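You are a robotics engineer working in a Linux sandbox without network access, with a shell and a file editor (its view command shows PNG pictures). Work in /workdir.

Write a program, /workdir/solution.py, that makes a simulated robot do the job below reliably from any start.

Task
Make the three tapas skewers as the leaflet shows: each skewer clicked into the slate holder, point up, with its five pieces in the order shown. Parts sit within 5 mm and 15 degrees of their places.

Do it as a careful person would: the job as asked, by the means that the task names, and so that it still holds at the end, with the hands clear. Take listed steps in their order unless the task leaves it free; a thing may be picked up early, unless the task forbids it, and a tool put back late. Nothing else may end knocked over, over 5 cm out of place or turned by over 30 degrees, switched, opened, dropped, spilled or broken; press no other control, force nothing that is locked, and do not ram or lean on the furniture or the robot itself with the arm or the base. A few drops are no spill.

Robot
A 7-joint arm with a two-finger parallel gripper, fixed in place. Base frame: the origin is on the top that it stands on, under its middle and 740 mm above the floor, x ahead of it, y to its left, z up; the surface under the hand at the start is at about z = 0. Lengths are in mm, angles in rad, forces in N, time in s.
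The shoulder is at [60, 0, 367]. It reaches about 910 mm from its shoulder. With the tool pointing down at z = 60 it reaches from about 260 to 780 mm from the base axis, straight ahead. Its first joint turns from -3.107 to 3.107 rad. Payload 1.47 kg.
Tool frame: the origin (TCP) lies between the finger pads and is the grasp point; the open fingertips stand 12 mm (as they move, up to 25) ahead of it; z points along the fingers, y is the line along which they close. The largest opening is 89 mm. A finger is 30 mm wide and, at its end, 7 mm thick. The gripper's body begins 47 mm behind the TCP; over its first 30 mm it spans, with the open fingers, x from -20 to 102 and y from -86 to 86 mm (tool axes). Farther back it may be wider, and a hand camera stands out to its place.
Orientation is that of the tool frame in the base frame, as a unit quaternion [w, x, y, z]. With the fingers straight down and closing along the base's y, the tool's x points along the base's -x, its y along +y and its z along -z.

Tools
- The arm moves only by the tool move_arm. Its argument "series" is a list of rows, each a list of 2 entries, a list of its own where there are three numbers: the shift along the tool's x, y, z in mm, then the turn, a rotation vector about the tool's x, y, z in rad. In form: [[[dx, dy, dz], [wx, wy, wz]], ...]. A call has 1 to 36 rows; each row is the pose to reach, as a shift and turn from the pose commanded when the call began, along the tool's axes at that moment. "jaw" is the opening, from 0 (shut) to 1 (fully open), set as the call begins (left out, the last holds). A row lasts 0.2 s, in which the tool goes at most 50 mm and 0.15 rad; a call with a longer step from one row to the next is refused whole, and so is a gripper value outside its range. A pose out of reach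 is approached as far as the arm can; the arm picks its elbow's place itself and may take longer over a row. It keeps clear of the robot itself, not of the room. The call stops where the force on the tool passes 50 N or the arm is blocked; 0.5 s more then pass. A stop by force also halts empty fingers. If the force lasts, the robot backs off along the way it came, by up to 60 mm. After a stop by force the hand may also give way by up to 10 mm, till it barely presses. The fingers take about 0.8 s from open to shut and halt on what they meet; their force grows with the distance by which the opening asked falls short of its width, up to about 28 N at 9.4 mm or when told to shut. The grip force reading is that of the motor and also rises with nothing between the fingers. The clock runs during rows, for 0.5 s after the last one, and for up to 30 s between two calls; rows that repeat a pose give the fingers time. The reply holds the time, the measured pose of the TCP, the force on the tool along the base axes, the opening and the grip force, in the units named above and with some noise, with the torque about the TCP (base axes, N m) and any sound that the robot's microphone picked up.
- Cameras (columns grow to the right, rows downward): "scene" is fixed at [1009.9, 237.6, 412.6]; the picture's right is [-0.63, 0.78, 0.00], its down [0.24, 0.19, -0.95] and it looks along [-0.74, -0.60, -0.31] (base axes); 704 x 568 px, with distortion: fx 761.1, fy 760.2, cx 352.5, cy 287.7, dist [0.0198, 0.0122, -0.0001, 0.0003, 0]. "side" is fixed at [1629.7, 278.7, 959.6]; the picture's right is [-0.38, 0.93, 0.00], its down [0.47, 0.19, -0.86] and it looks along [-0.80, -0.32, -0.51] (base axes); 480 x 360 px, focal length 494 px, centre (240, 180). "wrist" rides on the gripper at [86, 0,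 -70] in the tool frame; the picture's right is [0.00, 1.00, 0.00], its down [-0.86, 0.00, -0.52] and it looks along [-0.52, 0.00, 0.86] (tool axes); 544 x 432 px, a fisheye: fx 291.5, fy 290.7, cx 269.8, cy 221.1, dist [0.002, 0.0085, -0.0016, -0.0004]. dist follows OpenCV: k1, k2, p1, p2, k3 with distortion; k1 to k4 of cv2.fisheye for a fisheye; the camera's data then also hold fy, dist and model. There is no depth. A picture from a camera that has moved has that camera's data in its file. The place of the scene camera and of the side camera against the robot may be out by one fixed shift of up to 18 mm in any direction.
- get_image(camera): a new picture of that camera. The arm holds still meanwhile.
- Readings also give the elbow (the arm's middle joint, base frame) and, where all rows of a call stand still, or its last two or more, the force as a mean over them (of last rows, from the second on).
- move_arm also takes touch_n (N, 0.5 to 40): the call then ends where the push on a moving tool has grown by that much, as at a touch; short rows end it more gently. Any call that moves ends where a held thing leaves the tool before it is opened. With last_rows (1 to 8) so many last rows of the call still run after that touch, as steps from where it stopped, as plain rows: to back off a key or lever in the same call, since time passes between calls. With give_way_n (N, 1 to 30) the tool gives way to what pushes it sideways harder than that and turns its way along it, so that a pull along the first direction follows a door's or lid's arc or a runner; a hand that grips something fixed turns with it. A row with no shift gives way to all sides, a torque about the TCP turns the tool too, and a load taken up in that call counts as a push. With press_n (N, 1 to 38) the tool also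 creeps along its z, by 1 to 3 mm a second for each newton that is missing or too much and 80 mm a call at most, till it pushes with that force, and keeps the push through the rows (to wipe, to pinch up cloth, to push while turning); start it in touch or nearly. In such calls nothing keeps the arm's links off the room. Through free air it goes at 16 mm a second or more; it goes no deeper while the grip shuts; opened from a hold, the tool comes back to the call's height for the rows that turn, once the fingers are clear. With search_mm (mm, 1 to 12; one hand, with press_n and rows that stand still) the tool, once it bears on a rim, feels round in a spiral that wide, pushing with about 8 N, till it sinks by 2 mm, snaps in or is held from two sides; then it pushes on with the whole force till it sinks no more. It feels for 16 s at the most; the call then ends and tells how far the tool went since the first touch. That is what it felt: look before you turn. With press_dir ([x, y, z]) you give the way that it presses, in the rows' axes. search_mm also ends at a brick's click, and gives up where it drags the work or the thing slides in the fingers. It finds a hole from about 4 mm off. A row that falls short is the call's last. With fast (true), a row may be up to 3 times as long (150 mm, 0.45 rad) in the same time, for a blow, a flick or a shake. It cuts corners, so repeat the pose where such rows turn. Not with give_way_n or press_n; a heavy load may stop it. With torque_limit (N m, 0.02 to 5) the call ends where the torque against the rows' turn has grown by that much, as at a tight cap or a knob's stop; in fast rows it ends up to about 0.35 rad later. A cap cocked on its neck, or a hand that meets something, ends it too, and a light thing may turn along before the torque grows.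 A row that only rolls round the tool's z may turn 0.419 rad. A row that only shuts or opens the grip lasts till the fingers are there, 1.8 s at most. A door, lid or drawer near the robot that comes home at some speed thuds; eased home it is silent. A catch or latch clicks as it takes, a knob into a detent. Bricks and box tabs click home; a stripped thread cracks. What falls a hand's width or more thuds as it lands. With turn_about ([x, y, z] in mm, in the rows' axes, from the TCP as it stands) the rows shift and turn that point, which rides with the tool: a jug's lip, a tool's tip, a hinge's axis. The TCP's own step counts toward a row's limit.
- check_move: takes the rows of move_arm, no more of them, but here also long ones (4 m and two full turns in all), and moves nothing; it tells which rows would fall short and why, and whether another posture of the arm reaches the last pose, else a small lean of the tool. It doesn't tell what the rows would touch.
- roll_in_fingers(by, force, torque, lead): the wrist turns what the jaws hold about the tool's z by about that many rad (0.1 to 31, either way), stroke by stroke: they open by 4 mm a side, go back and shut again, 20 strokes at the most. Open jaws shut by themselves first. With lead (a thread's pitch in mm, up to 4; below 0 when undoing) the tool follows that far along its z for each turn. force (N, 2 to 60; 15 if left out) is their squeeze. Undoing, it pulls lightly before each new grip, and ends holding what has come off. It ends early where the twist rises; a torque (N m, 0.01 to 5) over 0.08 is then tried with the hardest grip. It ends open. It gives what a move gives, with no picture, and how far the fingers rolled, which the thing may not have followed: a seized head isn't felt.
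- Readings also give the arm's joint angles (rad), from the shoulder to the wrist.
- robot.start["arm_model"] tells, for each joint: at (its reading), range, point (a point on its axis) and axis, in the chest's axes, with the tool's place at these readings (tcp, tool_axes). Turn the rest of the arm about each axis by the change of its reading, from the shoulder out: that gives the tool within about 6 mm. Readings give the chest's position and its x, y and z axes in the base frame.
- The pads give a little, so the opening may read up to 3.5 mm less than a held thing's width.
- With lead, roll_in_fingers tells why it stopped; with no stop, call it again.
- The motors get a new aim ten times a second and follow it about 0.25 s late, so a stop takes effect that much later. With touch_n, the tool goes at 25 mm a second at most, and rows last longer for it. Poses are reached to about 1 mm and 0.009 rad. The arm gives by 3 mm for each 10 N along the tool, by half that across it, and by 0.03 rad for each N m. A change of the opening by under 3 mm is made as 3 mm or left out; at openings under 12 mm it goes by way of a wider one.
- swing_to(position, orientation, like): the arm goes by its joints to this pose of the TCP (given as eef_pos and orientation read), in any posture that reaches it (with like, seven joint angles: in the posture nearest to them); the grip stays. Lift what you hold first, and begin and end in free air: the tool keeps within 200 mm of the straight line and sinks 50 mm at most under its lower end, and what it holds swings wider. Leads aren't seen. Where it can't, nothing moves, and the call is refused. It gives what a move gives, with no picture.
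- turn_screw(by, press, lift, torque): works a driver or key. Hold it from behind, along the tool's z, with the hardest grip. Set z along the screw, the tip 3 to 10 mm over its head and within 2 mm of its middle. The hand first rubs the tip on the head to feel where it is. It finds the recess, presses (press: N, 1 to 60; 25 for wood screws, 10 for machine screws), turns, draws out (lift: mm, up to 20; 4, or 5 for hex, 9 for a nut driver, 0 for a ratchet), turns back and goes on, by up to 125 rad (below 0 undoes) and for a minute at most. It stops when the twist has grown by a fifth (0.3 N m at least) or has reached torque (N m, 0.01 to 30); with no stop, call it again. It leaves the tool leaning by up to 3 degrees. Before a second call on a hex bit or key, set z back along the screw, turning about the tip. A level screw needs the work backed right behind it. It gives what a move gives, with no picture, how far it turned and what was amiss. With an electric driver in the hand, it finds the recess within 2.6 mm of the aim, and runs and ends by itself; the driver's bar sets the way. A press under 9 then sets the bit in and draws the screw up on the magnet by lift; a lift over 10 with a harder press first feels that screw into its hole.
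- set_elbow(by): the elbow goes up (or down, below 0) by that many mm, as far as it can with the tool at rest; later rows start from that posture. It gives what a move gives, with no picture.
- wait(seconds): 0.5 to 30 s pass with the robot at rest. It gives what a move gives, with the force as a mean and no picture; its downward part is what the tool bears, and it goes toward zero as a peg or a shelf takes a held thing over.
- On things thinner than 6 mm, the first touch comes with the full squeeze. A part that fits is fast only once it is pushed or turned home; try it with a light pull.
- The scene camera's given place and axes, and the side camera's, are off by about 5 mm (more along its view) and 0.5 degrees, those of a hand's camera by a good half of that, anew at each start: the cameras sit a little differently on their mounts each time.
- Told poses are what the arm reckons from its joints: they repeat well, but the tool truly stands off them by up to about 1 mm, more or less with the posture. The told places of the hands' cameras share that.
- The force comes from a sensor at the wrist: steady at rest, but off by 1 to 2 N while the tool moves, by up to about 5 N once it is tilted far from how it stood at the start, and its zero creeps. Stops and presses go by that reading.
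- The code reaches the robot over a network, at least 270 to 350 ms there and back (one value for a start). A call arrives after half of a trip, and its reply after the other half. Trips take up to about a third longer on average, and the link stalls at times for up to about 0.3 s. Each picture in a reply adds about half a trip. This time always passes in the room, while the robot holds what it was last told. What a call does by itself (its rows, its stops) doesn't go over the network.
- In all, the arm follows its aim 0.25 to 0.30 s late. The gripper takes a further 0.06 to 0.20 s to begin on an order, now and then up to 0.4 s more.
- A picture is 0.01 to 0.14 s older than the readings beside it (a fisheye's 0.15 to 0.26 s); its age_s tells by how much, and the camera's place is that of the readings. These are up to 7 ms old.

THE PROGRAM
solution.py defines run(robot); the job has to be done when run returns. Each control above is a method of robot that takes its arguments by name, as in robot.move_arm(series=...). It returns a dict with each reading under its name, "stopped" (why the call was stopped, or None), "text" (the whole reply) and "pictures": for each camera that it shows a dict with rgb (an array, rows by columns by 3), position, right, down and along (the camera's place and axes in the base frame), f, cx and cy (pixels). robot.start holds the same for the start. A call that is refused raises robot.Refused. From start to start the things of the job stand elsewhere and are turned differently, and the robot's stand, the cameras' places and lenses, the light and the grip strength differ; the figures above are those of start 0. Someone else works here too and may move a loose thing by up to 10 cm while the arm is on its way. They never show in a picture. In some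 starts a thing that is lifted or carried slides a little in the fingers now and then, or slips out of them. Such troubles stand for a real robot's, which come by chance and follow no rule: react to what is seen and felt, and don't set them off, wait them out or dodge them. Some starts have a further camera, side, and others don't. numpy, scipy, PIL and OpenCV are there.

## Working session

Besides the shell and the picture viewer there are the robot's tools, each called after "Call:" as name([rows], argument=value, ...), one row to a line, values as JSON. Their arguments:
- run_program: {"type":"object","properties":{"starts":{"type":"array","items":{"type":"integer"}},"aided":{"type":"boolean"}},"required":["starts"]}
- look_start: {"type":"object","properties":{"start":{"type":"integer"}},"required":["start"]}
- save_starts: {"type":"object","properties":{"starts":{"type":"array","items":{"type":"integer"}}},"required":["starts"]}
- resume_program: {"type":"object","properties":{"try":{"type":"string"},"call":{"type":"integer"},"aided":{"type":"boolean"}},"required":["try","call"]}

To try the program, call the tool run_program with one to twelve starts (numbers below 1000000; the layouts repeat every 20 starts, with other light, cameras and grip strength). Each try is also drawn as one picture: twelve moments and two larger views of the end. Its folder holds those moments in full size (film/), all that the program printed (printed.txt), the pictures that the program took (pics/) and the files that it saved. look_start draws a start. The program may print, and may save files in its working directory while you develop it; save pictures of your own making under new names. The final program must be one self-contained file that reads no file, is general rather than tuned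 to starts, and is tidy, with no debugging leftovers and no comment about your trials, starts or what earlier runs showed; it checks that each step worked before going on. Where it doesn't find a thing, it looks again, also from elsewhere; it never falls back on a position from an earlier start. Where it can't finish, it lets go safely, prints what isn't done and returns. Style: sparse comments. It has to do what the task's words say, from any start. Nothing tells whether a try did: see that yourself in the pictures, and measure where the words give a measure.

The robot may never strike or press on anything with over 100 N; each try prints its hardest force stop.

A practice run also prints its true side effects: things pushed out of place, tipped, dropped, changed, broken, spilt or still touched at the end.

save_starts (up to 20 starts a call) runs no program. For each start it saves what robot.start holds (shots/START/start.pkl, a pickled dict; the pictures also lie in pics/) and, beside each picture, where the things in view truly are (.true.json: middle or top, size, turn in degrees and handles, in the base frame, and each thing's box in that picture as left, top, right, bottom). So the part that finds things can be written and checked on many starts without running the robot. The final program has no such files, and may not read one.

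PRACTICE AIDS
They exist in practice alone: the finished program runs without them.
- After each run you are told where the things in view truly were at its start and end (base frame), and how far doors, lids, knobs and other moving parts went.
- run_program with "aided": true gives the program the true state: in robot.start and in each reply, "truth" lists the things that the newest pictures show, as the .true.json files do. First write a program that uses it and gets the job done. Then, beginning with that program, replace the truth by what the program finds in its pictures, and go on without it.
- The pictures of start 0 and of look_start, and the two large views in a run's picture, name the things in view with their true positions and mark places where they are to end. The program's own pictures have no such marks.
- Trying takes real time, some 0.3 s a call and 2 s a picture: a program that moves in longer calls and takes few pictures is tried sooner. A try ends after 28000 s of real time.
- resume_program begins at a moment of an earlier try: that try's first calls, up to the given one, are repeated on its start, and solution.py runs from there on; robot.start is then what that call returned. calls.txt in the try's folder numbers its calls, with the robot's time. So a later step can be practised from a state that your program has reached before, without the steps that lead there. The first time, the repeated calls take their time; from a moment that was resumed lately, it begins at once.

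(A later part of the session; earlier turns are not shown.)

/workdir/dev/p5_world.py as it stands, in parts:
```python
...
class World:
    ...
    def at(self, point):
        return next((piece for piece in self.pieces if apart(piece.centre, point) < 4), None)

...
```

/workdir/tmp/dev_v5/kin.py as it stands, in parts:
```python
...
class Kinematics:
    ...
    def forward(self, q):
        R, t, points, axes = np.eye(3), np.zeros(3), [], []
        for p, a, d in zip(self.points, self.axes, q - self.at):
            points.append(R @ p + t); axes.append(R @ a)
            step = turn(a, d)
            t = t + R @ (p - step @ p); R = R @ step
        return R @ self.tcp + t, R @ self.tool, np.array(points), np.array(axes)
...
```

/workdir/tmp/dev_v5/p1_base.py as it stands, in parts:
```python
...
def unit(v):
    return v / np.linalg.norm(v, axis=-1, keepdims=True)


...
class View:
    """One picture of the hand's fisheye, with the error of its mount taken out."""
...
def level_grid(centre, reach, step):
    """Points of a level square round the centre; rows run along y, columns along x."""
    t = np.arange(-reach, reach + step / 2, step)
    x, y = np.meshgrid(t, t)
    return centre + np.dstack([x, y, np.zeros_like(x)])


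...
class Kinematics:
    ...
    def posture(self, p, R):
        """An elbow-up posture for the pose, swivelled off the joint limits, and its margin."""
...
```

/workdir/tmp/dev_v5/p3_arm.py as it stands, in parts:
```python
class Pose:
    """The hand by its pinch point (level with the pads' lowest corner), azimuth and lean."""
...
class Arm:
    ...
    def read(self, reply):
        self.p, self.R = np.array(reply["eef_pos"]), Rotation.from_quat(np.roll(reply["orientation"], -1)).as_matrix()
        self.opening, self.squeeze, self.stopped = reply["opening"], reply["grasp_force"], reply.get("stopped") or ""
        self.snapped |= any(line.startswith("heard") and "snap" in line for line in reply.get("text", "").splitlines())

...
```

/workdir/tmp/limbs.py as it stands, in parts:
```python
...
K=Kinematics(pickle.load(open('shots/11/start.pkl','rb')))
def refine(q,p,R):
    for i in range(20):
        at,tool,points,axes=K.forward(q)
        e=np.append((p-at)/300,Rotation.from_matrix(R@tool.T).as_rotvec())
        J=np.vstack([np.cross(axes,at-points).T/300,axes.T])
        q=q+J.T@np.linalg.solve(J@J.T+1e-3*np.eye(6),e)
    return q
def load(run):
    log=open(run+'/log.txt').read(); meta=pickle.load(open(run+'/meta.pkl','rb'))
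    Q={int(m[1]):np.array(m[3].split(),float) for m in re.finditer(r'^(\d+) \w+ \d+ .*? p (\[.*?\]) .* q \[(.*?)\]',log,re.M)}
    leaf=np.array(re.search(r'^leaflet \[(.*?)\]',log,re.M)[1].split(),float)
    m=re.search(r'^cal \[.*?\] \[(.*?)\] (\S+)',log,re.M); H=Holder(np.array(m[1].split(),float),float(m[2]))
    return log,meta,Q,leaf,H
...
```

```bash
cd /workdir && cat > tmp/l2.py <<'E'
import sys; sys.path.insert(0,'tmp')
from limbs import *
pose=Pose([-175,-386.3,40],0,65); p=np.array([-200.0,-388.5,52.9])
q=refine(np.array([-2.1,1.3,-0.6,1.2,1.,2.,-2.9]),p,pose.R); print(q,K.forward(q)[2],K.forward(q)[3]*100)
print(K.posture(p,pose.R), K.forward(K.posture(p,pose.R)[0])[2])
E
python tmp/l2.py; ls runs/027_start9/film; sed -n 288,303p runs/027_start9/log.txt | cut -c1-220; ls shots
```

```text
[-2.1  1.3 -0.6  1.2  1.   2.  -2.9] [[  60.     0.   366.9]
 [  60.     0.   366.9]
 [ -90.8 -239.5  442.8]
 [-121.3 -233.7  400.5]
 [-392.5 -370.3  224.2]
 [-392.5 -370.3  224.2]
 [-335.8 -388.5  116.2]] [[  0.    0.  100. ]
 [ 84.6 -53.3   0. ]
 [-51.5 -81.7  25.9]
 [ 63.  -56.5 -53.2]
 [-73.6 -21.9 -64. ]
 [ 10.1 -97.1  21.6]
 [ 90.6  -0.  -42.3]]
(array([-2.6,  1.2,  0.2,  1.2,  0.5,  1.7, -2.6]), np.float64(0.41836609168014904)) [[  60.     0.   366.9]
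 [  60.     0.   366.9]
 [-174.1 -142.3  471. ]
 [-184.7 -160.1  422.8]
 [-395.6 -351.6  217.5]
 [-395.6 -351.6  217.5]
 [-335.8 -388.5  116.2]]
00_0s.png
01_29s.png
02_87s.png
03_122s.png
04_177s.png
05_222s.png
06_337s.png
07_419s.png
08_527s.png
09_651s.png
10_895s.png
11_1052s.png
   fit cheese [-192.8 -396.4   18.3] [-52.3  85.3   0. ] [-0.06, 0.3, 0.02, 2.99]
   fit skewer [-197.7 -396.8   11.7] [-85.2 -52.1   4.7] [0.83, 0.58, 1.16, 1.28]
## rearrange skewer -149 -22 65 6.2
149 move_ 5  t 360.1 p [-225.6, -472.6, 233.5] F [0.3, -1.1, 0.1] o 88.7 0.1 q [-2.2  1.  -0.2  0.9  0.4  1.9 -2.8]  
150 move_ 33 {'jaw': 0.31} t 368.2 p [-211.1, -404.4, 81.1] F [0.3, -0.5, 0.3] o 28.1 0.0 q [-1.7  0.8 -0.6  1.7  0.6  1.2 -0. ]  
151 move_ 2  t 369.5 p [-210.9, -405.3, 66.6] F [0.1, -0.4, 0.3] o 28.1 0.0 q [-1.7  0.8 -0.6  1.7  0.6  1.2 -0. ]  
152 move_ 7 {'touch_n': 3} t 371.8 p [-211.0, -405.0, 36.2] F [-0.2, -0.9, 0.4] o 28.1 0.0 q [-1.7  0.9 -0.6  1.7  0.7  1.1 -0. ]  
153 move_ 2 {'jaw': 0.0} t 373.6 p [-211.1, -404.8, 36.3] F [-0.2, -0.5, 0.2] o 11.6 27.8 q [-1.7  0.9 -0.6  1.7  0.7  1.1 -0. ]  ['mean force: [-0.09, -0.65, 0.29]']
154 move_ 2 {'jaw': 0.0} t 374.9 p [-211.1, -404.8, 36.3] F [0.0, -0.4, 0.3] o 11.6 27.7 q [-1.7  0.9 -0.6  1.7  0.7  1.1 -0. ]  ['mean force: [-0.11, -0.64, 0.32]']
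## aside skewer [-175.  -386.3   24.3] 0 65
155 move_ 4  t 376.9 p [-210.6, -405.0, 61.9] F [0.1, -0.3, 0.0] o 11.6 27.8 q [-1.7  0.9 -0.6  1.7  0.6  1.1 -0. ]  
156 move_ 36  t 385.1 p [-198.3, -386.5, 116.1] F [0.5, -0.7, 0.5] o 11.6 27.7 q [-2.1  1.1 -0.6  1.3  1.   2.  -2.9]  
157 move_ 2  t 386.5 p [-198.5, -385.8, 81.0] F [0.0, -0.5, 0.4] o 11.6 27.9 q [-2.1  1.2 -0.6  1.2  1.   2.  -2.9]  
158 move_ 23 {'touch_n': 2} t 390.9 p [-200.0, -388.5, 52.9] F [0.4, -0.4, 0.5] o 11.6 28.1 q [-2.1  1.3 -0.6  1.2  1.   2.  -2.9] stopped in row 17: the arm was blocked; the commanded pose is now the measured one ['the 
159 move_ 2 {'jaw': 0.27} t 392.6 p [-200.0, -388.5, 53.0] F [-0.1, -0.5, 0.3] o 23.6 0.1 q [-2.1  1.3 -0.6  1.2  1.   2.  -2.9]  ['mean force: [0.11, -0.51, 0.27]', 'the wrist leant on something, up to 5 N', 'hardest pr
grasp [-175.  -386.3   24.3] 40 28 41.5 13.0
0
1
10
11
12
13
14
15
16
17
18
19
2
3
4
5
6
7
8
9
```

View /workdir/runs/027_start9/film.png

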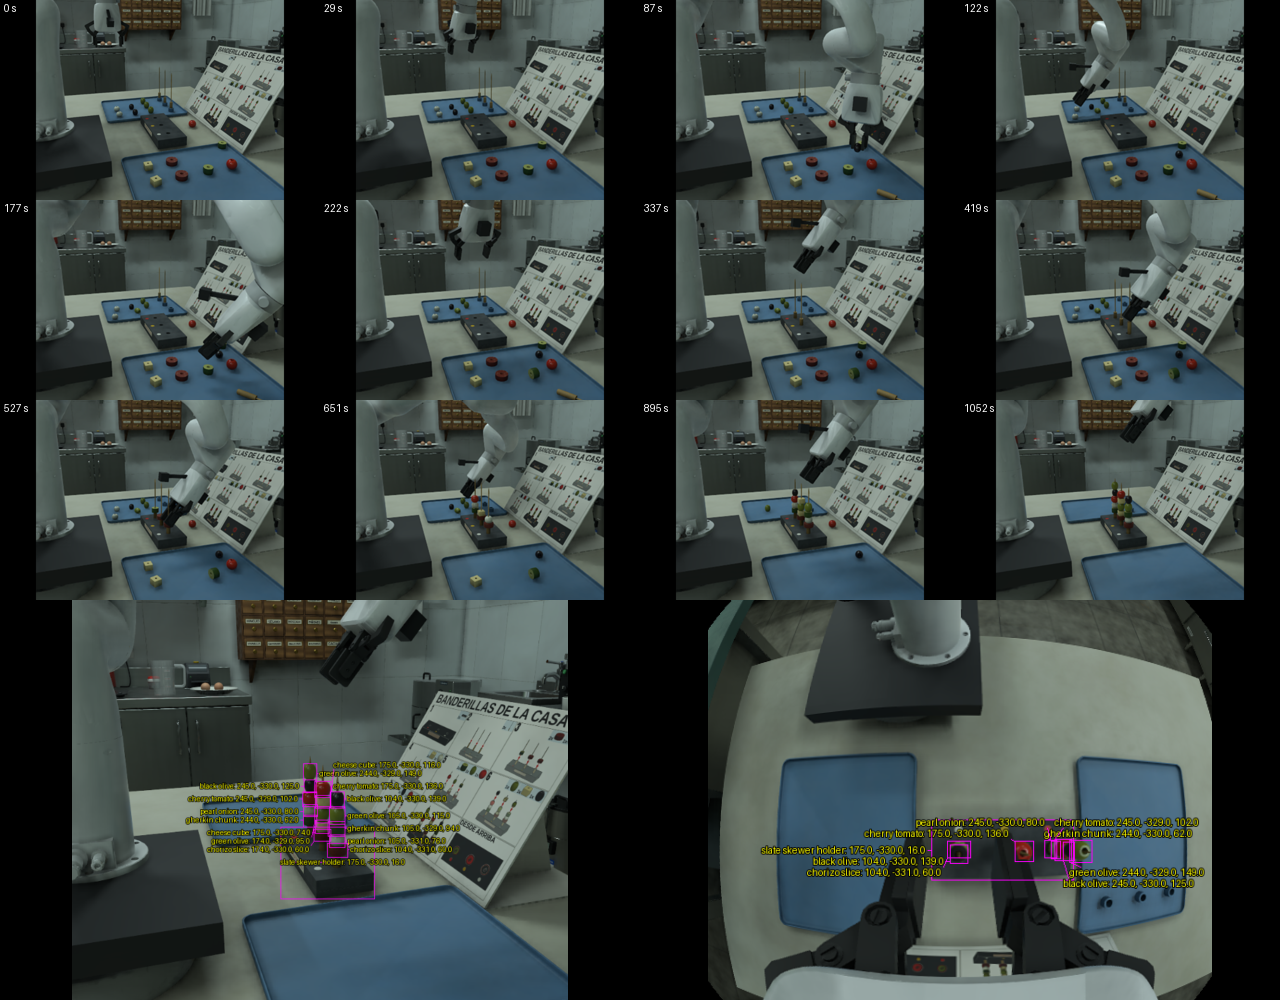

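```bash
cd /workdir && ls shots/9/pics runs/027_start9/pics | head -20; python - <<'E'
import json,glob
for f in glob.glob('/workdir/shots/9/pics/*.true.json'):
    d=json.load(open(f))
    print(f)
    for t in (d if isinstance(d,list) else d.get('things',d)):
        if not any(k in t['name'] for k in ('olive','onion','tomato','cheese','gherkin','chorizo')): print('  ',{k:v for k,v in t.items() if k!='box'})
E
python - <<'E'
import pickle,numpy as np
m=pickle.load(open('/workdir/runs/027_start9/meta.pkl','rb'))
for i,x in enumerate(m):
    if 100<x['n']<170: print(i,x['n'],x['tag'],x['p'])
E
```

```text
runs/027_start9/pics:
000_scene.json
000_scene.png
000_side.json
000_side.png
000_wrist.json
000_wrist.png
005_wrist.json
005_wrist.png
007_wrist.json
007_wrist.png
010_wrist.json
010_wrist.png
012_wrist.json
012_wrist.png
015_wrist.json
015_wrist.png
017_wrist.json
017_wrist.png
020_wrist.json
/workdir/shots/9/pics/000_wrist.true.json
   {'name': 'slate skewer holder', 'centre': [175.0, -330.0, 16.0], 'size': [220.0, 90.0, 32.0], 'yaw': 180.0, 'tilt': 0, 'foot_top_z': [0.0, 32.0]}
/workdir/shots/9/pics/000_side.true.json
   {'name': 'slate skewer holder', 'centre': [175.0, -330.0, 16.0], 'size': [220.0, 90.0, 32.0], 'yaw': 180.0, 'tilt': 0, 'foot_top_z': [0.0, 32.0]}
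/workdir/shots/9/pics/000_scene.true.json
   {'name': 'slate skewer holder', 'centre': [175.0, -330.0, 16.0], 'size': [220.0, 90.0, 32.0], 'yaw': 180.0, 'tilt': 0, 'foot_top_z': [0.0, 32.0]}
31 101 look skewer [446.2, -437.8, 119.2]
32 108 look skewer [245.2, -335.0, 145.5]
33 118 seated 0 [244.8, -335.8, 146.2]
34 121 look skewer [527.3, -439.3, 119.7]
35 128 look skewer [174.9, -334.2, 144.6]
36 139 seated 1 [174.9, -335.7, 146.0]
37 142 examine skewer -197.5 -396.3 13.5 [-201.7, -398.4, 83.6]
38 145 examine skewer -197.5 -396.3 13.5 [-175.4, -317.2, 83.1]
39 148 examine skewer -197.5 -396.3 13.5 [-225.6, -473.2, 83.4]
40 162 look skewer [-178.7, -389.2, 119.7]
41 169 look skewer [105.3, -334.7, 145.4]
```

```bash
cd /workdir && ls runs/027_start9/pics | grep png | sed -n 38,46p; python - <<'E'
from PIL import Image
import glob
fs=sorted(glob.glob('/workdir/runs/027_start9/pics/*_wrist.png'))
ims=[Image.open(f) for f in (fs[4],fs[38],fs[39],fs[40])]+[Image.open('/workdir/runs/027_start9/pics/000_side.png')]
W=Image.new('RGB',(544*3,432*2))
for i,im in enumerate(ims): W.paste(im,(544*(i%3),432*(i//3)))
W.save('/workdir/tmp/a.png')
E
grep -n -A3 "^158" runs/027_start9/calls.txt | cut -c1-300; sed -n 301p runs/027_start9/log.txt
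```

```text
146_wrist.png
154_wrist.png
166_wrist.png
170_wrist.png
173_wrist.png
177_wrist.png
193_wrist.png
200_wrist.png
212_wrist.png
158:158 390.9 s move_arm
159-159 392.6 s move_arm
160-160 394.8 s move_arm
161-161 398.4 s move_arm
158 move_ 23 {'touch_n': 2} t 390.9 p [-200.0, -388.5, 52.9] F [0.4, -0.4, 0.5] o 11.6 28.1 q [-2.1  1.3 -0.6  1.2  1.   2.  -2.9] stopped in row 17: the arm was blocked; the commanded pose is now the measured one ['the wrist leant on something, up to 43 N', 'hardest press of base, trunk or arm so far: 31 N', 'stops so far: 1', 'stopped in row 17: the arm was blocked; the commanded pose is now the measured one']
```

View /workdir/tmp/a.png

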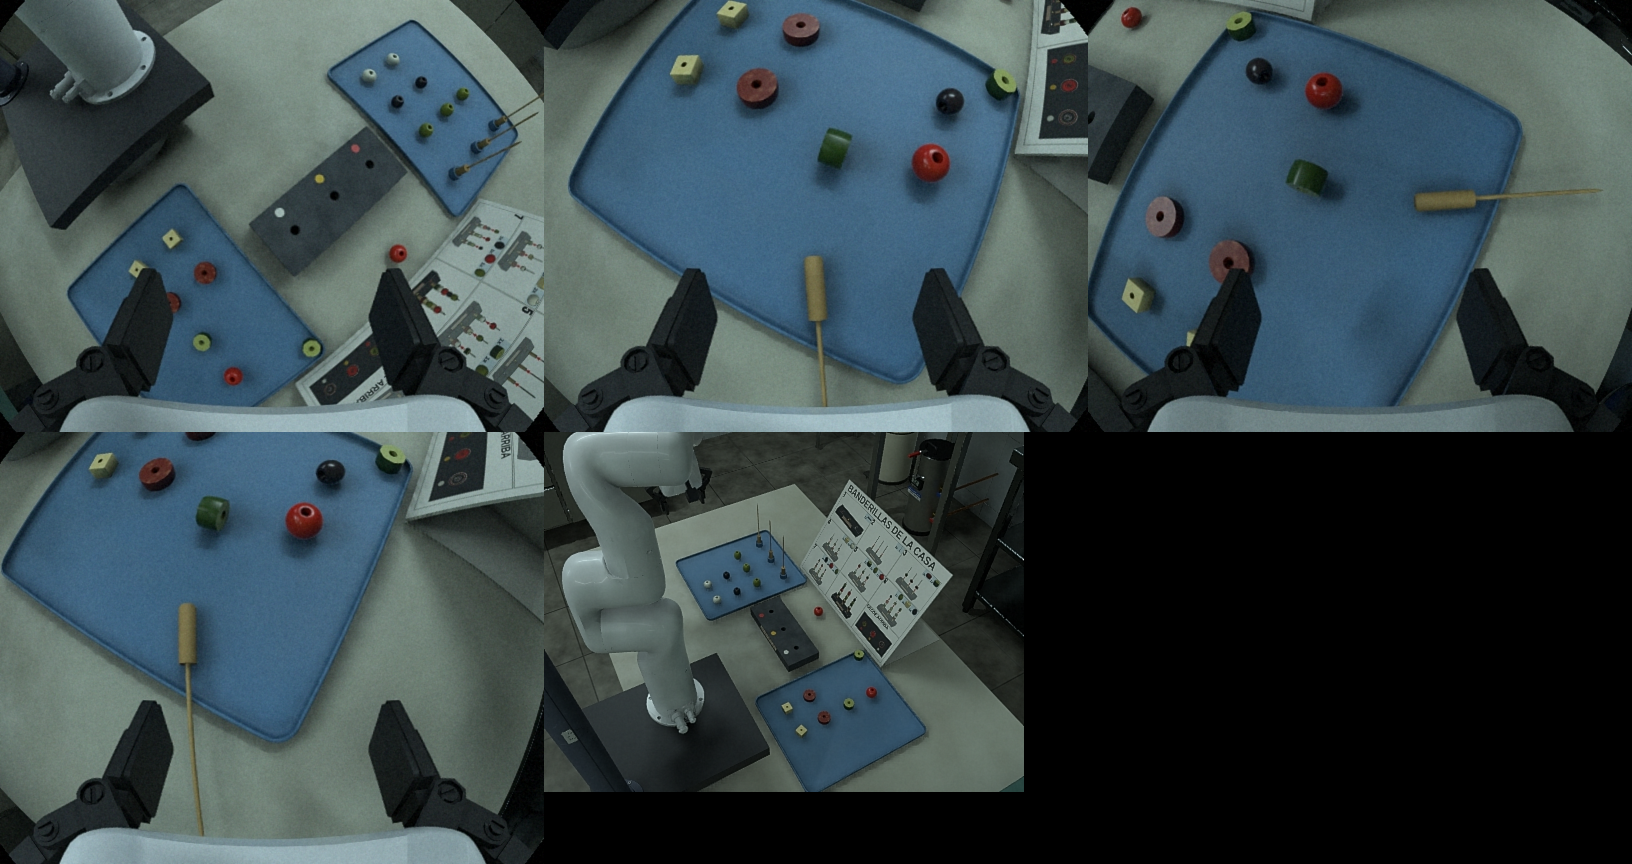

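```bash
cd /workdir && python - <<'E'
import json,glob,pickle,numpy as np
for f in ('scene','side'):
    print(f,json.load(open(f'runs/027_start9/pics/000_{f}.json'))['position'])
for i in range(20):
    s=pickle.load(open(f'shots/{i}/start.pkl','rb'))
    print(i,{k:np.round(v['position']).tolist() for k,v in s['pictures'].items() if k!='wrist'})
E
grep -i -E "leant|press|stop" runs/027_start9/printed.txt | head
```

```text
scene [-598.5, -75.9, 365.1]
side [-553.2, 62.0, 1057.3]
0 {'scene': [1010.0, 238.0, 413.0], 'side': [1630.0, 279.0, 960.0]}
1 {'scene': [998.0, 286.0, 344.0], 'side': [1186.0, 98.0, 953.0]}
2 {'scene': [952.0, 318.0, 400.0], 'side': [-374.0, 46.0, 616.0]}
3 {'scene': [1094.0, 106.0, 443.0], 'side': [963.0, 370.0, 1028.0]}
4 {'scene': [-471.0, 8.0, 438.0], 'side': [777.0, 153.0, 809.0]}
5 {'scene': [1053.0, 115.0, 451.0], 'side': [-338.0, 17.0, 683.0]}
6 {'scene': [1042.0, 204.0, 351.0], 'side': [-248.0, -23.0, 797.0]}
7 {'scene': [1056.0, 144.0, 440.0], 'side': [968.0, 126.0, 1144.0]}
8 {'scene': [1104.0, 72.0, 335.0], 'side': [-386.0, -5.0, 628.0]}
9 {'scene': [-598.0, -76.0, 365.0], 'side': [-553.0, 62.0, 1057.0]}
10 {'scene': [946.0, 92.0, 505.0], 'side': [-448.0, -28.0, 691.0]}
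11 {'scene': [1024.0, 131.0, 377.0], 'side': [871.0, 184.0, 1150.0]}
12 {'scene': [1070.0, 61.0, 474.0], 'side': [-162.0, 15.0, 859.0]}
13 {'scene': [1087.0, 59.0, 426.0], 'side': [18.0, -737.0, 756.0]}
14 {'scene': [1036.0, 215.0, 370.0], 'side': [734.0, 103.0, 864.0]}
15 {'scene': [1077.0, 240.0, 349.0], 'side': [-262.0, -64.0, 745.0]}
16 {'scene': [-466.0, 86.0, 464.0], 'side': [748.0, 179.0, 739.0]}
17 {'scene': [-465.0, -73.0, 314.0], 'side': [888.0, 287.0, 651.0]}
18 {'scene': [1095.0, 81.0, 366.0], 'side': [790.0, -13.0, 864.0]}
19 {'scene': [1040.0, 119.0, 484.0], 'side': [-418.0, -46.0, 585.0]}
```

Call:
resume_program(try="027_start9", call=158, aided=true)

```text
start 9: the program ran to its end; ended at 970 s after 268 calls; force stops 0; side effects: none; picture: runs/035_start9/film.png
truly, at the start (base frame, mm): slate skewer holder middle [175.0, -330.0, 16.0], turned 180.0 degrees; gherkin chunk middle [19.0, -467.0, 12.0], turned 19.0 degrees; pearl onion middle [371.0, -222.0, 14.0], turned 180.0 degrees; cherry tomato middle [198.0, -453.0, 12.0], turned 5.0 degrees; black olive middle [373.0, -285.0, 15.0], turned 180.0 degrees; green olive middle [375.0, -350.0, 17.0], turned 180.0 degrees; chorizo slice middle [-23.0, -295.0, 10.0], turned 180.0 degrees; cheese cube middle [-29.0, -230.0, 12.0], turned 180.0 degrees; green olive middle [445.0, -350.0, 17.0], turned -163.0 degrees; cheese cube middle [-97.0, -230.0, 12.0], turned -163.0 degrees; cherry tomato middle [-90.0, -430.0, 16.0], turned -163.0 degrees; chorizo slice middle [-91.0, -295.0, 10.0], turned -163.0 degrees; pearl onion middle [439.0, -222.0, 14.0], turned -163.0 degrees; gherkin chunk middle [-89.0, -365.0, 12.0], turned -163.0 degrees; green olive middle [509.0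, -350.0, 17.0], turned -146.0 degrees; black olive middle [447.0, -285.0, 15.0], turned -163.0 degrees
truly, at the end (base frame, mm): slate skewer holder middle [175.0, -330.0, 16.0], turned 180.0 degrees; gherkin chunk middle [19.0, -467.0, 12.0], turned 19.0 degrees; pearl onion middle [348.0, -202.0, 14.0], turned 180.0 degrees; cherry tomato middle [198.0, -453.0, 12.0], turned 5.0 degrees; black olive middle [-32.0, -428.0, 14.0], turned 59.0 degrees; green olive middle [390.0, -298.0, 15.0], turned 111.0 degrees; chorizo slice middle [-23.0, -295.0, 10.0], turned 180.0 degrees; cheese cube middle [-29.0, -230.0, 12.0], turned 180.0 degrees; green olive middle [445.0, -350.0, 17.0], turned -163.0 degrees; cheese cube middle [-97.0, -230.0, 12.0], turned -163.0 degrees; cherry tomato middle [-90.0, -430.0, 16.0], turned -163.0 degrees; chorizo slice middle [-91.0, -295.0, 10.0], turned -163.0 degrees; pearl onion middle [439.0, -222.0, 14.0], turned -163.0 degrees; gherkin chunk middle [-112.0, -368.0, 16.0], turned 7.0 degrees; green olive middle [509.0, -350.0, 17.0], turned -146.0 degrees; black olive middle [447.0, -285.0, 15.0], turned -163.0 degrees
Mishap: the skewer does not click in
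Mishap: the skewer does not click in
Mishap: the skewer does not click in
Mishap: the skewer does not click in
Mishap: the skewer does not click in
Mishap: the skewer does not click in
Mishap: the skewer does not click in
Mishap: the skewer does not click in
Given up: the skewer does not click in
Not done at the red dot: skewer, gherkin, onion, tomato, black olive, green olive
Not done at the yellow dot: skewer, chorizo, cheese, green olive, cheese, tomato
Not done at the white dot: skewer, chorizo, onion, gherkin, green olive, black olive
```

```bash
cd /workdir && ls runs/035_start9/film; ls runs/035_start9/pics | head -5; ls runs/035_start9/pics | grep -E "side|scene"; head -5 runs/035_start9/log.txt | cut -c1-250
```

```text
00_0s.png
01_29s.png
02_70s.png
03_122s.png
04_177s.png
05_222s.png
06_303s.png
07_375s.png
08_471s.png
09_660s.png
10_813s.png
11_970s.png
194_wrist.json
194_wrist.png
196_wrist.json
196_wrist.png
198_wrist.json
1 move_ 7  t 393.3 p [-199.9, -388.1, 354.8] F [0.1, -0.5, 0.0] o 11.6 27.5 q [-2.1  0.8 -0.7  1.2  1.   2.3 -2.6]  ['the wrist leant on something, up to 5 N', 'hardest press of base, trunk or arm so far: 31 N', 'stops so far: 1']
2 move_ 2 {'jaw': 1.0} t 395.5 p [-199.8, -388.3, 354.4] F [0.1, -0.6, 0.2] o 88.7 0.0 q [-2.1  0.8 -0.7  1.2  1.   2.3 -2.6]  ['mean force: [0.06, -0.44, 0.27]', 'heard: thud', 'hardest press of base, trunk or arm so far: 31 N', 'stops so far: 1']
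## search -123.77167085981917
3 swing 0  t 398.8 p [-175.1, -349.4, 356.9] F [-0.7, 0.3, -0.5] o 88.7 0.1 q [-2.1 -0.1 -0.1  2.1  0.1  1.3 -2.2]  ['hardest press of base, trunk or arm so far: 31 N', 'stops so far: 1']
4 pic 0 wrist
```

```bash
cd /workdir && cat > solution.py <<'E'
def run(robot):
    for c in ("scene", "side", "wrist"):
        robot.get_image(camera=c)
    print(robot.start["text"])
E
```

```text
(no output)
```

Call:
resume_program(try="027_start9", call=158, aided=true)

```text
start 9: the program ran to its end; ended at 393 s after 3 calls; force stops 0; side effects: bd skewer2 is still touched; picture: runs/036_start9/film.png
truly, at the start (base frame, mm): slate skewer holder middle [175.0, -330.0, 16.0], turned 180.0 degrees; gherkin chunk middle [19.0, -467.0, 12.0], turned 19.0 degrees; pearl onion middle [371.0, -222.0, 14.0], turned 180.0 degrees; cherry tomato middle [198.0, -453.0, 12.0], turned 5.0 degrees; black olive middle [373.0, -285.0, 15.0], turned 180.0 degrees; green olive middle [375.0, -350.0, 17.0], turned 180.0 degrees; chorizo slice middle [-23.0, -295.0, 10.0], turned 180.0 degrees; cheese cube middle [-29.0, -230.0, 12.0], turned 180.0 degrees; green olive middle [445.0, -350.0, 17.0], turned -163.0 degrees; cheese cube middle [-97.0, -230.0, 12.0], turned -163.0 degrees; cherry tomato middle [-90.0, -430.0, 16.0], turned -163.0 degrees; chorizo slice middle [-91.0, -295.0, 10.0], turned -163.0 degrees; pearl onion middle [439.0, -222.0, 14.0], turned -163.0 degrees; gherkin chunk middle [-89.0, -365.0, 12.0], turned -163.0 degrees; green olive middle [509.0, -350.0, 17.0], turned -146.0 degrees; black olive middle [447.0, -285.0, 15.0], turned -163.0 degrees
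truly, at the end (base frame, mm): slate skewer holder middle [175.0, -330.0, 16.0], turned 180.0 degrees; gherkin chunk middle [19.0, -467.0, 12.0], turned 19.0 degrees; pearl onion middle [348.0, -202.0, 14.0], turned 180.0 degrees; cherry tomato middle [198.0, -453.0, 12.0], turned 5.0 degrees; black olive middle [-32.0, -428.0, 14.0], turned 59.0 degrees; green olive middle [390.0, -298.0, 15.0], turned 111.0 degrees; chorizo slice middle [-23.0, -295.0, 10.0], turned 180.0 degrees; cheese cube middle [-29.0, -230.0, 12.0], turned 180.0 degrees; green olive middle [445.0, -350.0, 17.0], turned -163.0 degrees; cheese cube middle [-97.0, -230.0, 12.0], turned -163.0 degrees; cherry tomato middle [-90.0, -430.0, 16.0], turned -163.0 degrees; chorizo slice middle [-91.0, -295.0, 10.0], turned -163.0 degrees; pearl onion middle [439.0, -222.0, 14.0], turned -163.0 degrees; gherkin chunk middle [-112.0, -368.0, 16.0], turned 7.0 degrees; green olive middle [509.0, -350.0, 17.0], turned -146.0 degrees; black olive middle [447.0, -285.0, 15.0], turned -163.0 degrees
time_s: 390.9
eef_pos: [-200.0, -388.4, 52.8]
orientation: [0.001, 0.844, 0.004, 0.537]
wrist_force: [0.4, -0.4, 0.5]
wrist_torque: [-0.01, 0.07, 0.02]
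opening: 11.6
grasp_force: 27.8
joint angles: [-2.135, 1.307, -0.579, 1.168, 1.045, 1.976, -2.908]
elbow: [-121.0, -234.0, 400.9]
joints allow a turn about the tool's z of: [5.934, -0.175]
the wrist leant on something, up to 43 N
chest position: [0.0, 0.2, 367.1]
chest axes: [[1.0, 0.0, -0.0001], [0.0, 1.0, -0.0001], [0.0001, 0.0001, 1.0]]
hardest press of base, trunk or arm so far: 31 N
stops so far: 1
stopped in row 17: the arm was blocked; the commanded pose is now the measured one
```

```bash
cd /workdir && ls runs/036_start9/pics | grep png; python - <<'E'
from PIL import Image
import glob
fs=sorted(glob.glob('/workdir/runs/036_start9/pics/*.png'))[-3:]
W=Image.new('RGB',(704+960,720))
W.paste(Image.open([f for f in fs if 'scene' in f][0]),(0,0)); W.paste(Image.open([f for f in fs if 'side' in f][0]).resize((960,720)),(704,0))
W=W.point(lambda v:255*(v/255)**0.6)
W.save('/workdir/tmp/a.png')
E
```

```text
191_scene.png
192_side.png
193_wrist.png
```

View /workdir/tmp/a.png

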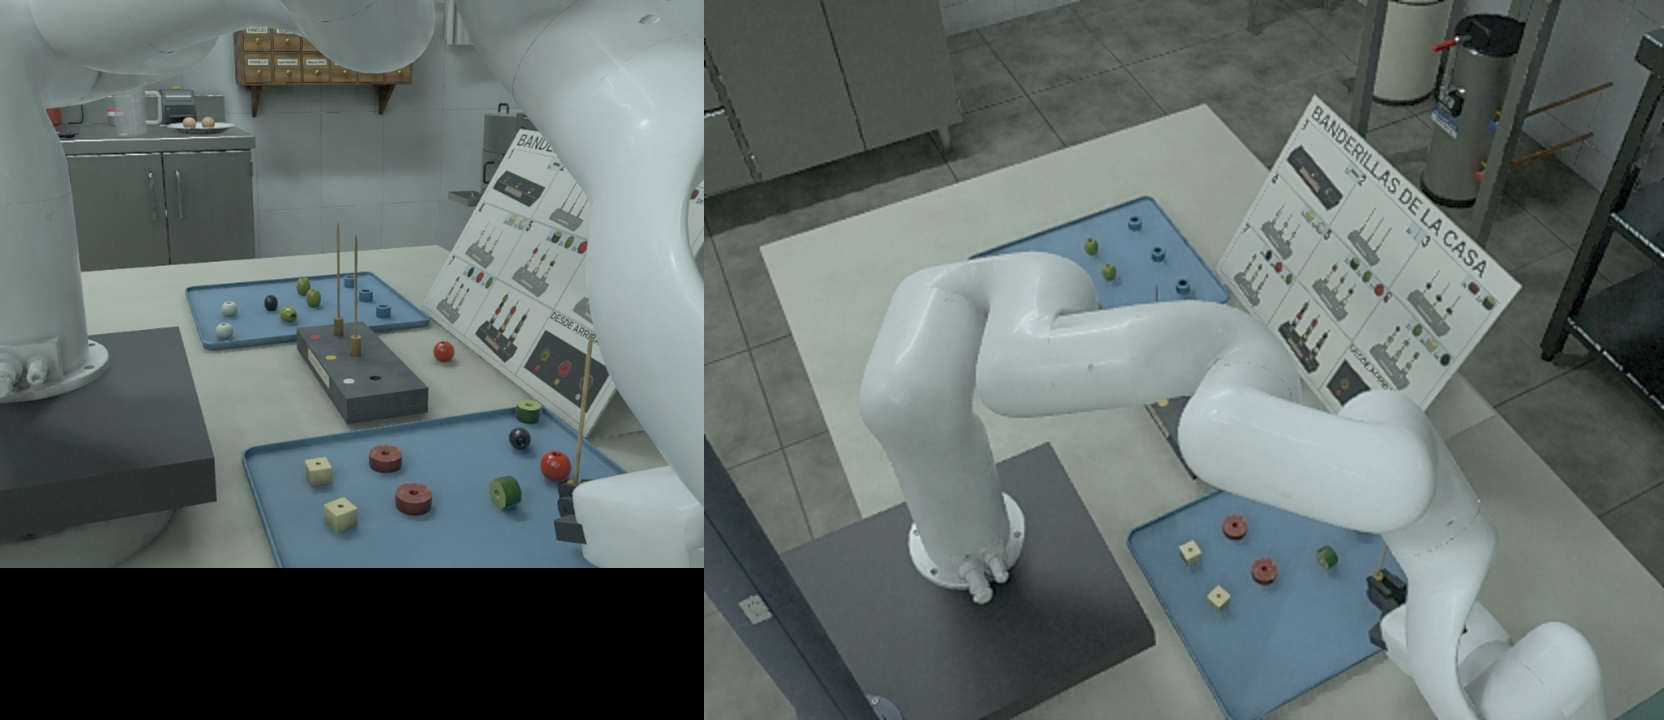

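```bash
cd /workdir && python - <<'E'
from PIL import Image
import glob,pickle
fs=sorted(glob.glob('/workdir/runs/035_start9/pics/*_wrist.png'))
gs=sorted(glob.glob('/workdir/runs/027_start9/pics/*_wrist.png'))
ims=[Image.open(f) for f in (fs[0],fs[1],fs[3],fs[4],gs[39],'/workdir/runs/036_start9/pics/193_wrist.png')]
W=Image.new('RGB',(544*3,432*2))
for i,im in enumerate(ims): W.paste(im,(544*(i%3),432*(i//3)))
W.point(lambda v:255*(v/255)**0.6).save('/workdir/tmp/a.png')
E
```

```text
(no output)
```

View /workdir/tmp/a.png

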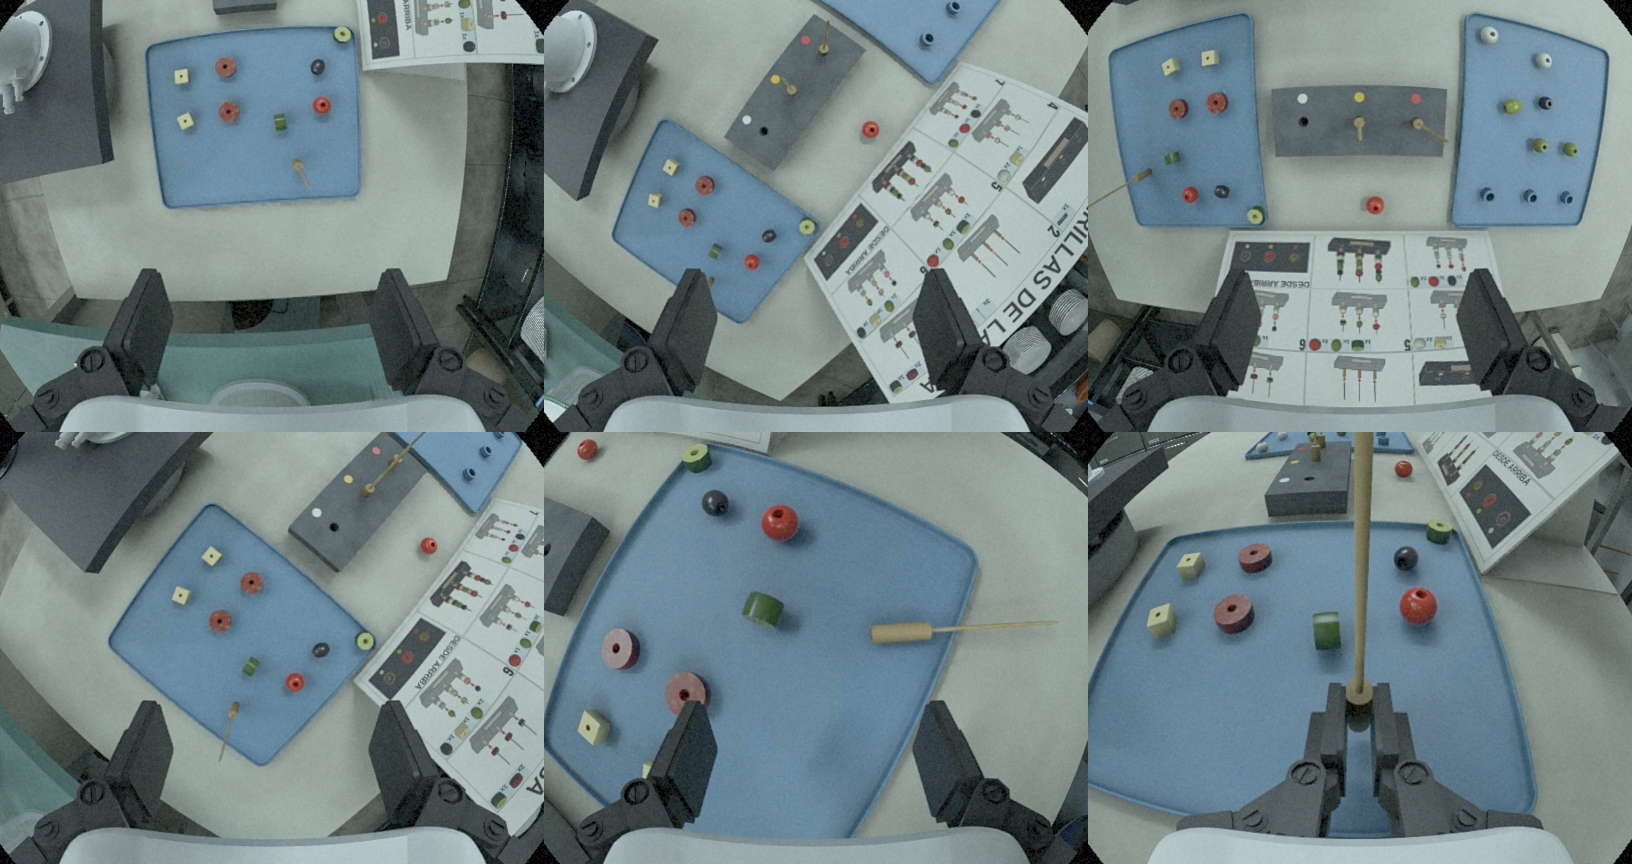

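```bash
cd /workdir && cat > tmp/l3.py <<'E'
import sys; sys.path.insert(0,'tmp')
from limbs import *
import json,glob
from PIL import Image
def view(f):
    d=json.load(open(f[:-4]+'.json')); d['rgb']=np.array(Image.open(f).convert('RGB'))
    return View(d,np.zeros(3),np.eye(3),89,np.zeros(6))
fs=sorted(glob.glob('/workdir/runs/035_start9/pics/*_wrist.png'))
out=[]
for z in (0,80,160,240):
    row=[]
    for f in (fs[0],fs[1],fs[4]):
        v=view(f); grid=level_grid(np.array([-400,-350.,z]),400,2.0)
        im=np.clip(v.at(v.rgb,grid),0,255).astype(np.uint8).copy()
        for x in range(-800,0,100): cv2.line(im,((x+800)//2,0),((x+800)//2,400),(255,255,0) if x==-400 else (255,0,0),1)
        row.append(im)
    out.append(np.vstack(row))
Image.fromarray(np.hstack(out)).point(lambda v:255*(v/255)**0.6).save('tmp/a.png')
E
python tmp/l3.py
```

```text
(no output)
```

View /workdir/tmp/a.png

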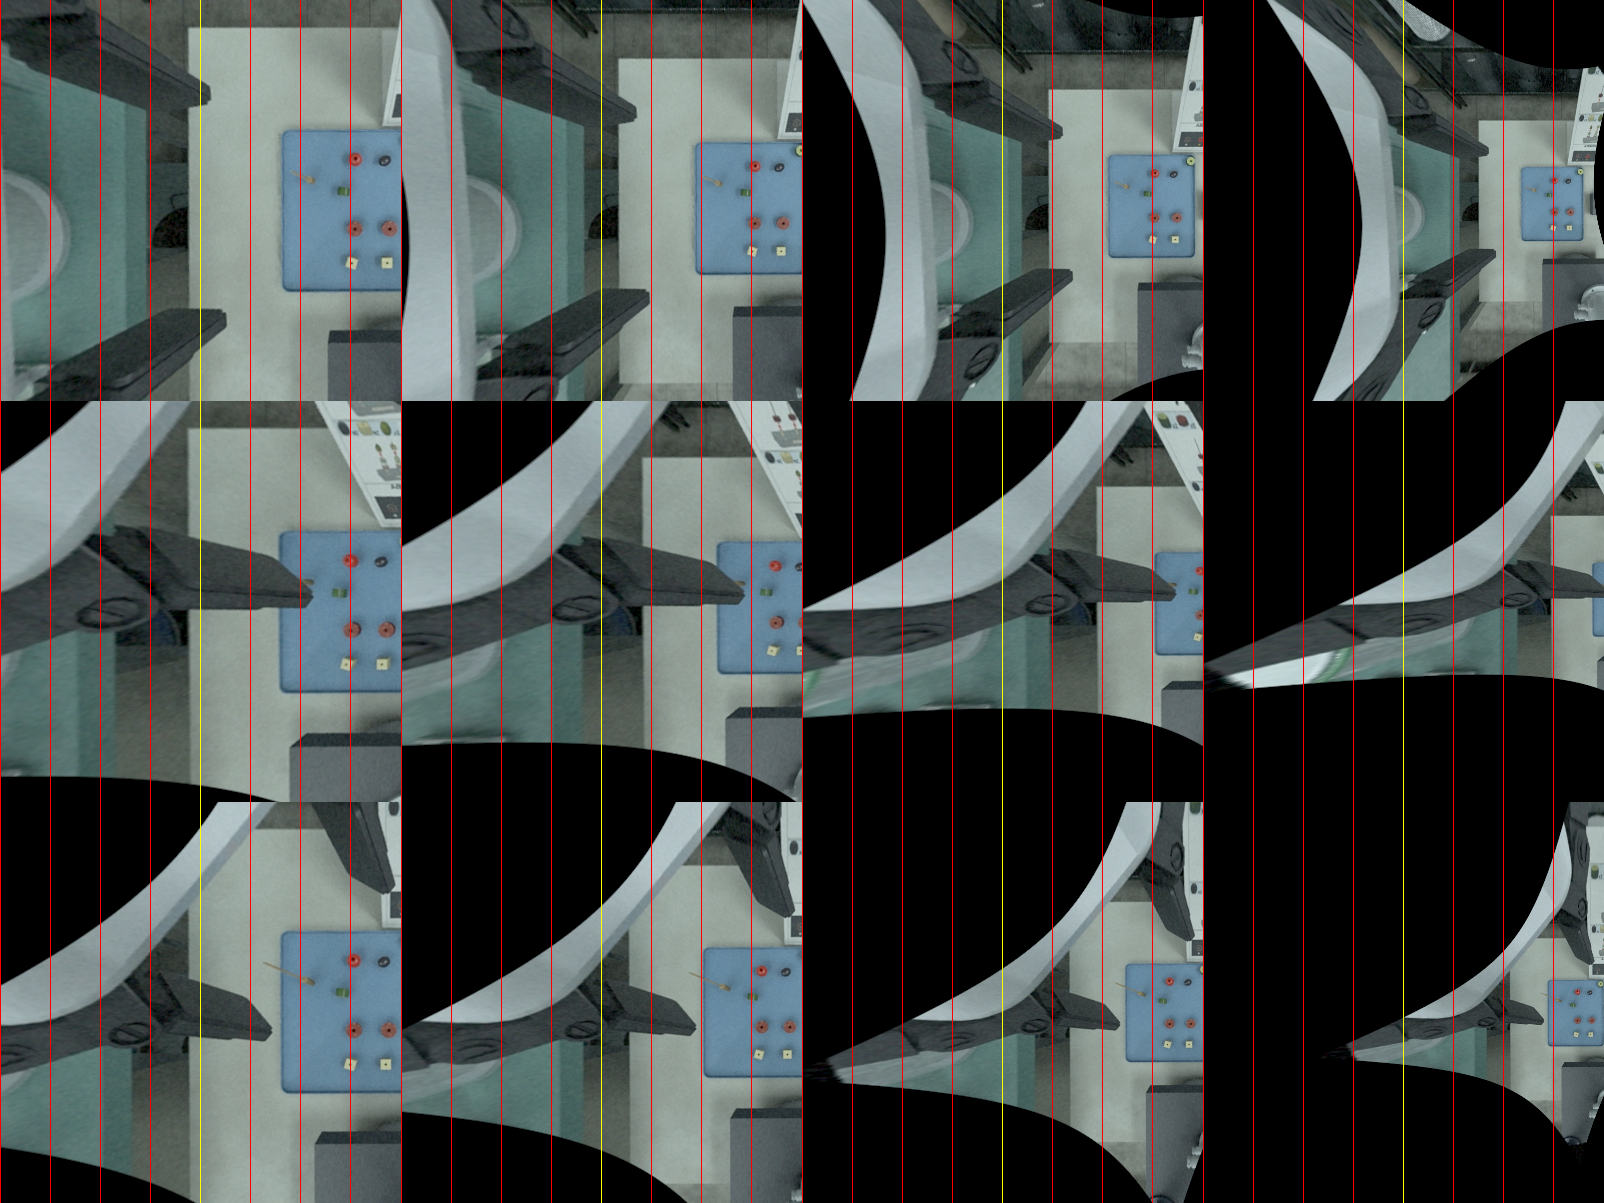

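```bash
cd /workdir && cat > tmp/l4.py <<'E'
import sys; sys.path.insert(0,'tmp')
from limbs import *
import json,glob,os
from PIL import Image
def view(f,m):
    d=json.load(open(f[:-4]+'.json')); d['rgb']=np.array(Image.open(f).convert('RGB'))
    return View(d,np.array(m['p']),Rotation.from_quat(np.roll(m['quat'],-1)).as_matrix(),89,np.zeros(6))
runs={}
for r in sorted(glob.glob('runs/0[23]*')):
    if os.path.exists(r+'/log.txt') and 'leaflet' in open(r+'/log.txt').read() and '035' not in r: runs[int(r.split('start')[1])%20]=r
print(sorted(runs))
tiles=[]
for k in sorted(runs):
    run=runs[k]; log,meta,Q,leaf,H=load(run)
    meta=[m for m in meta if m['cam']=='wrist']
    fs=[f for f in sorted(glob.glob(run+'/pics/*_wrist.png'))][1:]
    grid=level_grid(H.top*[1,1,0],800,4.0)[50:320]
    acc=np.zeros(grid.shape); w=np.zeros(grid.shape[:2])
    for f,m in list(zip(fs,meta))[:9]:
        if not m['tag'].startswith('s'): continue
        v=view(f,m); ww=v.at(v.free,grid)*unit(v.eye-grid)[...,2]**8
        acc+=v.at(v.rgb,grid)*ww[...,None]; w+=ww
    im=np.clip(acc/(w[...,None]+1e-9),0,255).astype(np.uint8).copy()
    cv2.rectangle(im,(200-590//4,150-360//4),(200+590//4,260),(255,0,0),1)
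    cv2.putText(im,f'{k} {H.top[:2].round()}',(5,14),0,0.45,(255,255,0))
    tiles.append(im)
while len(tiles)%4: tiles.append(tiles[0]*0)
Image.fromarray(np.vstack([np.hstack(tiles[i:i+4]) for i in range(0,len(tiles),4)])).save('tmp/a.png')
E
python tmp/l4.py
```

```text
[0, 1, 2, 3, 4, 5, 6, 7, 8, 9, 10, 11, 12, 13, 14, 15, 16, 17, 18, 19]
```

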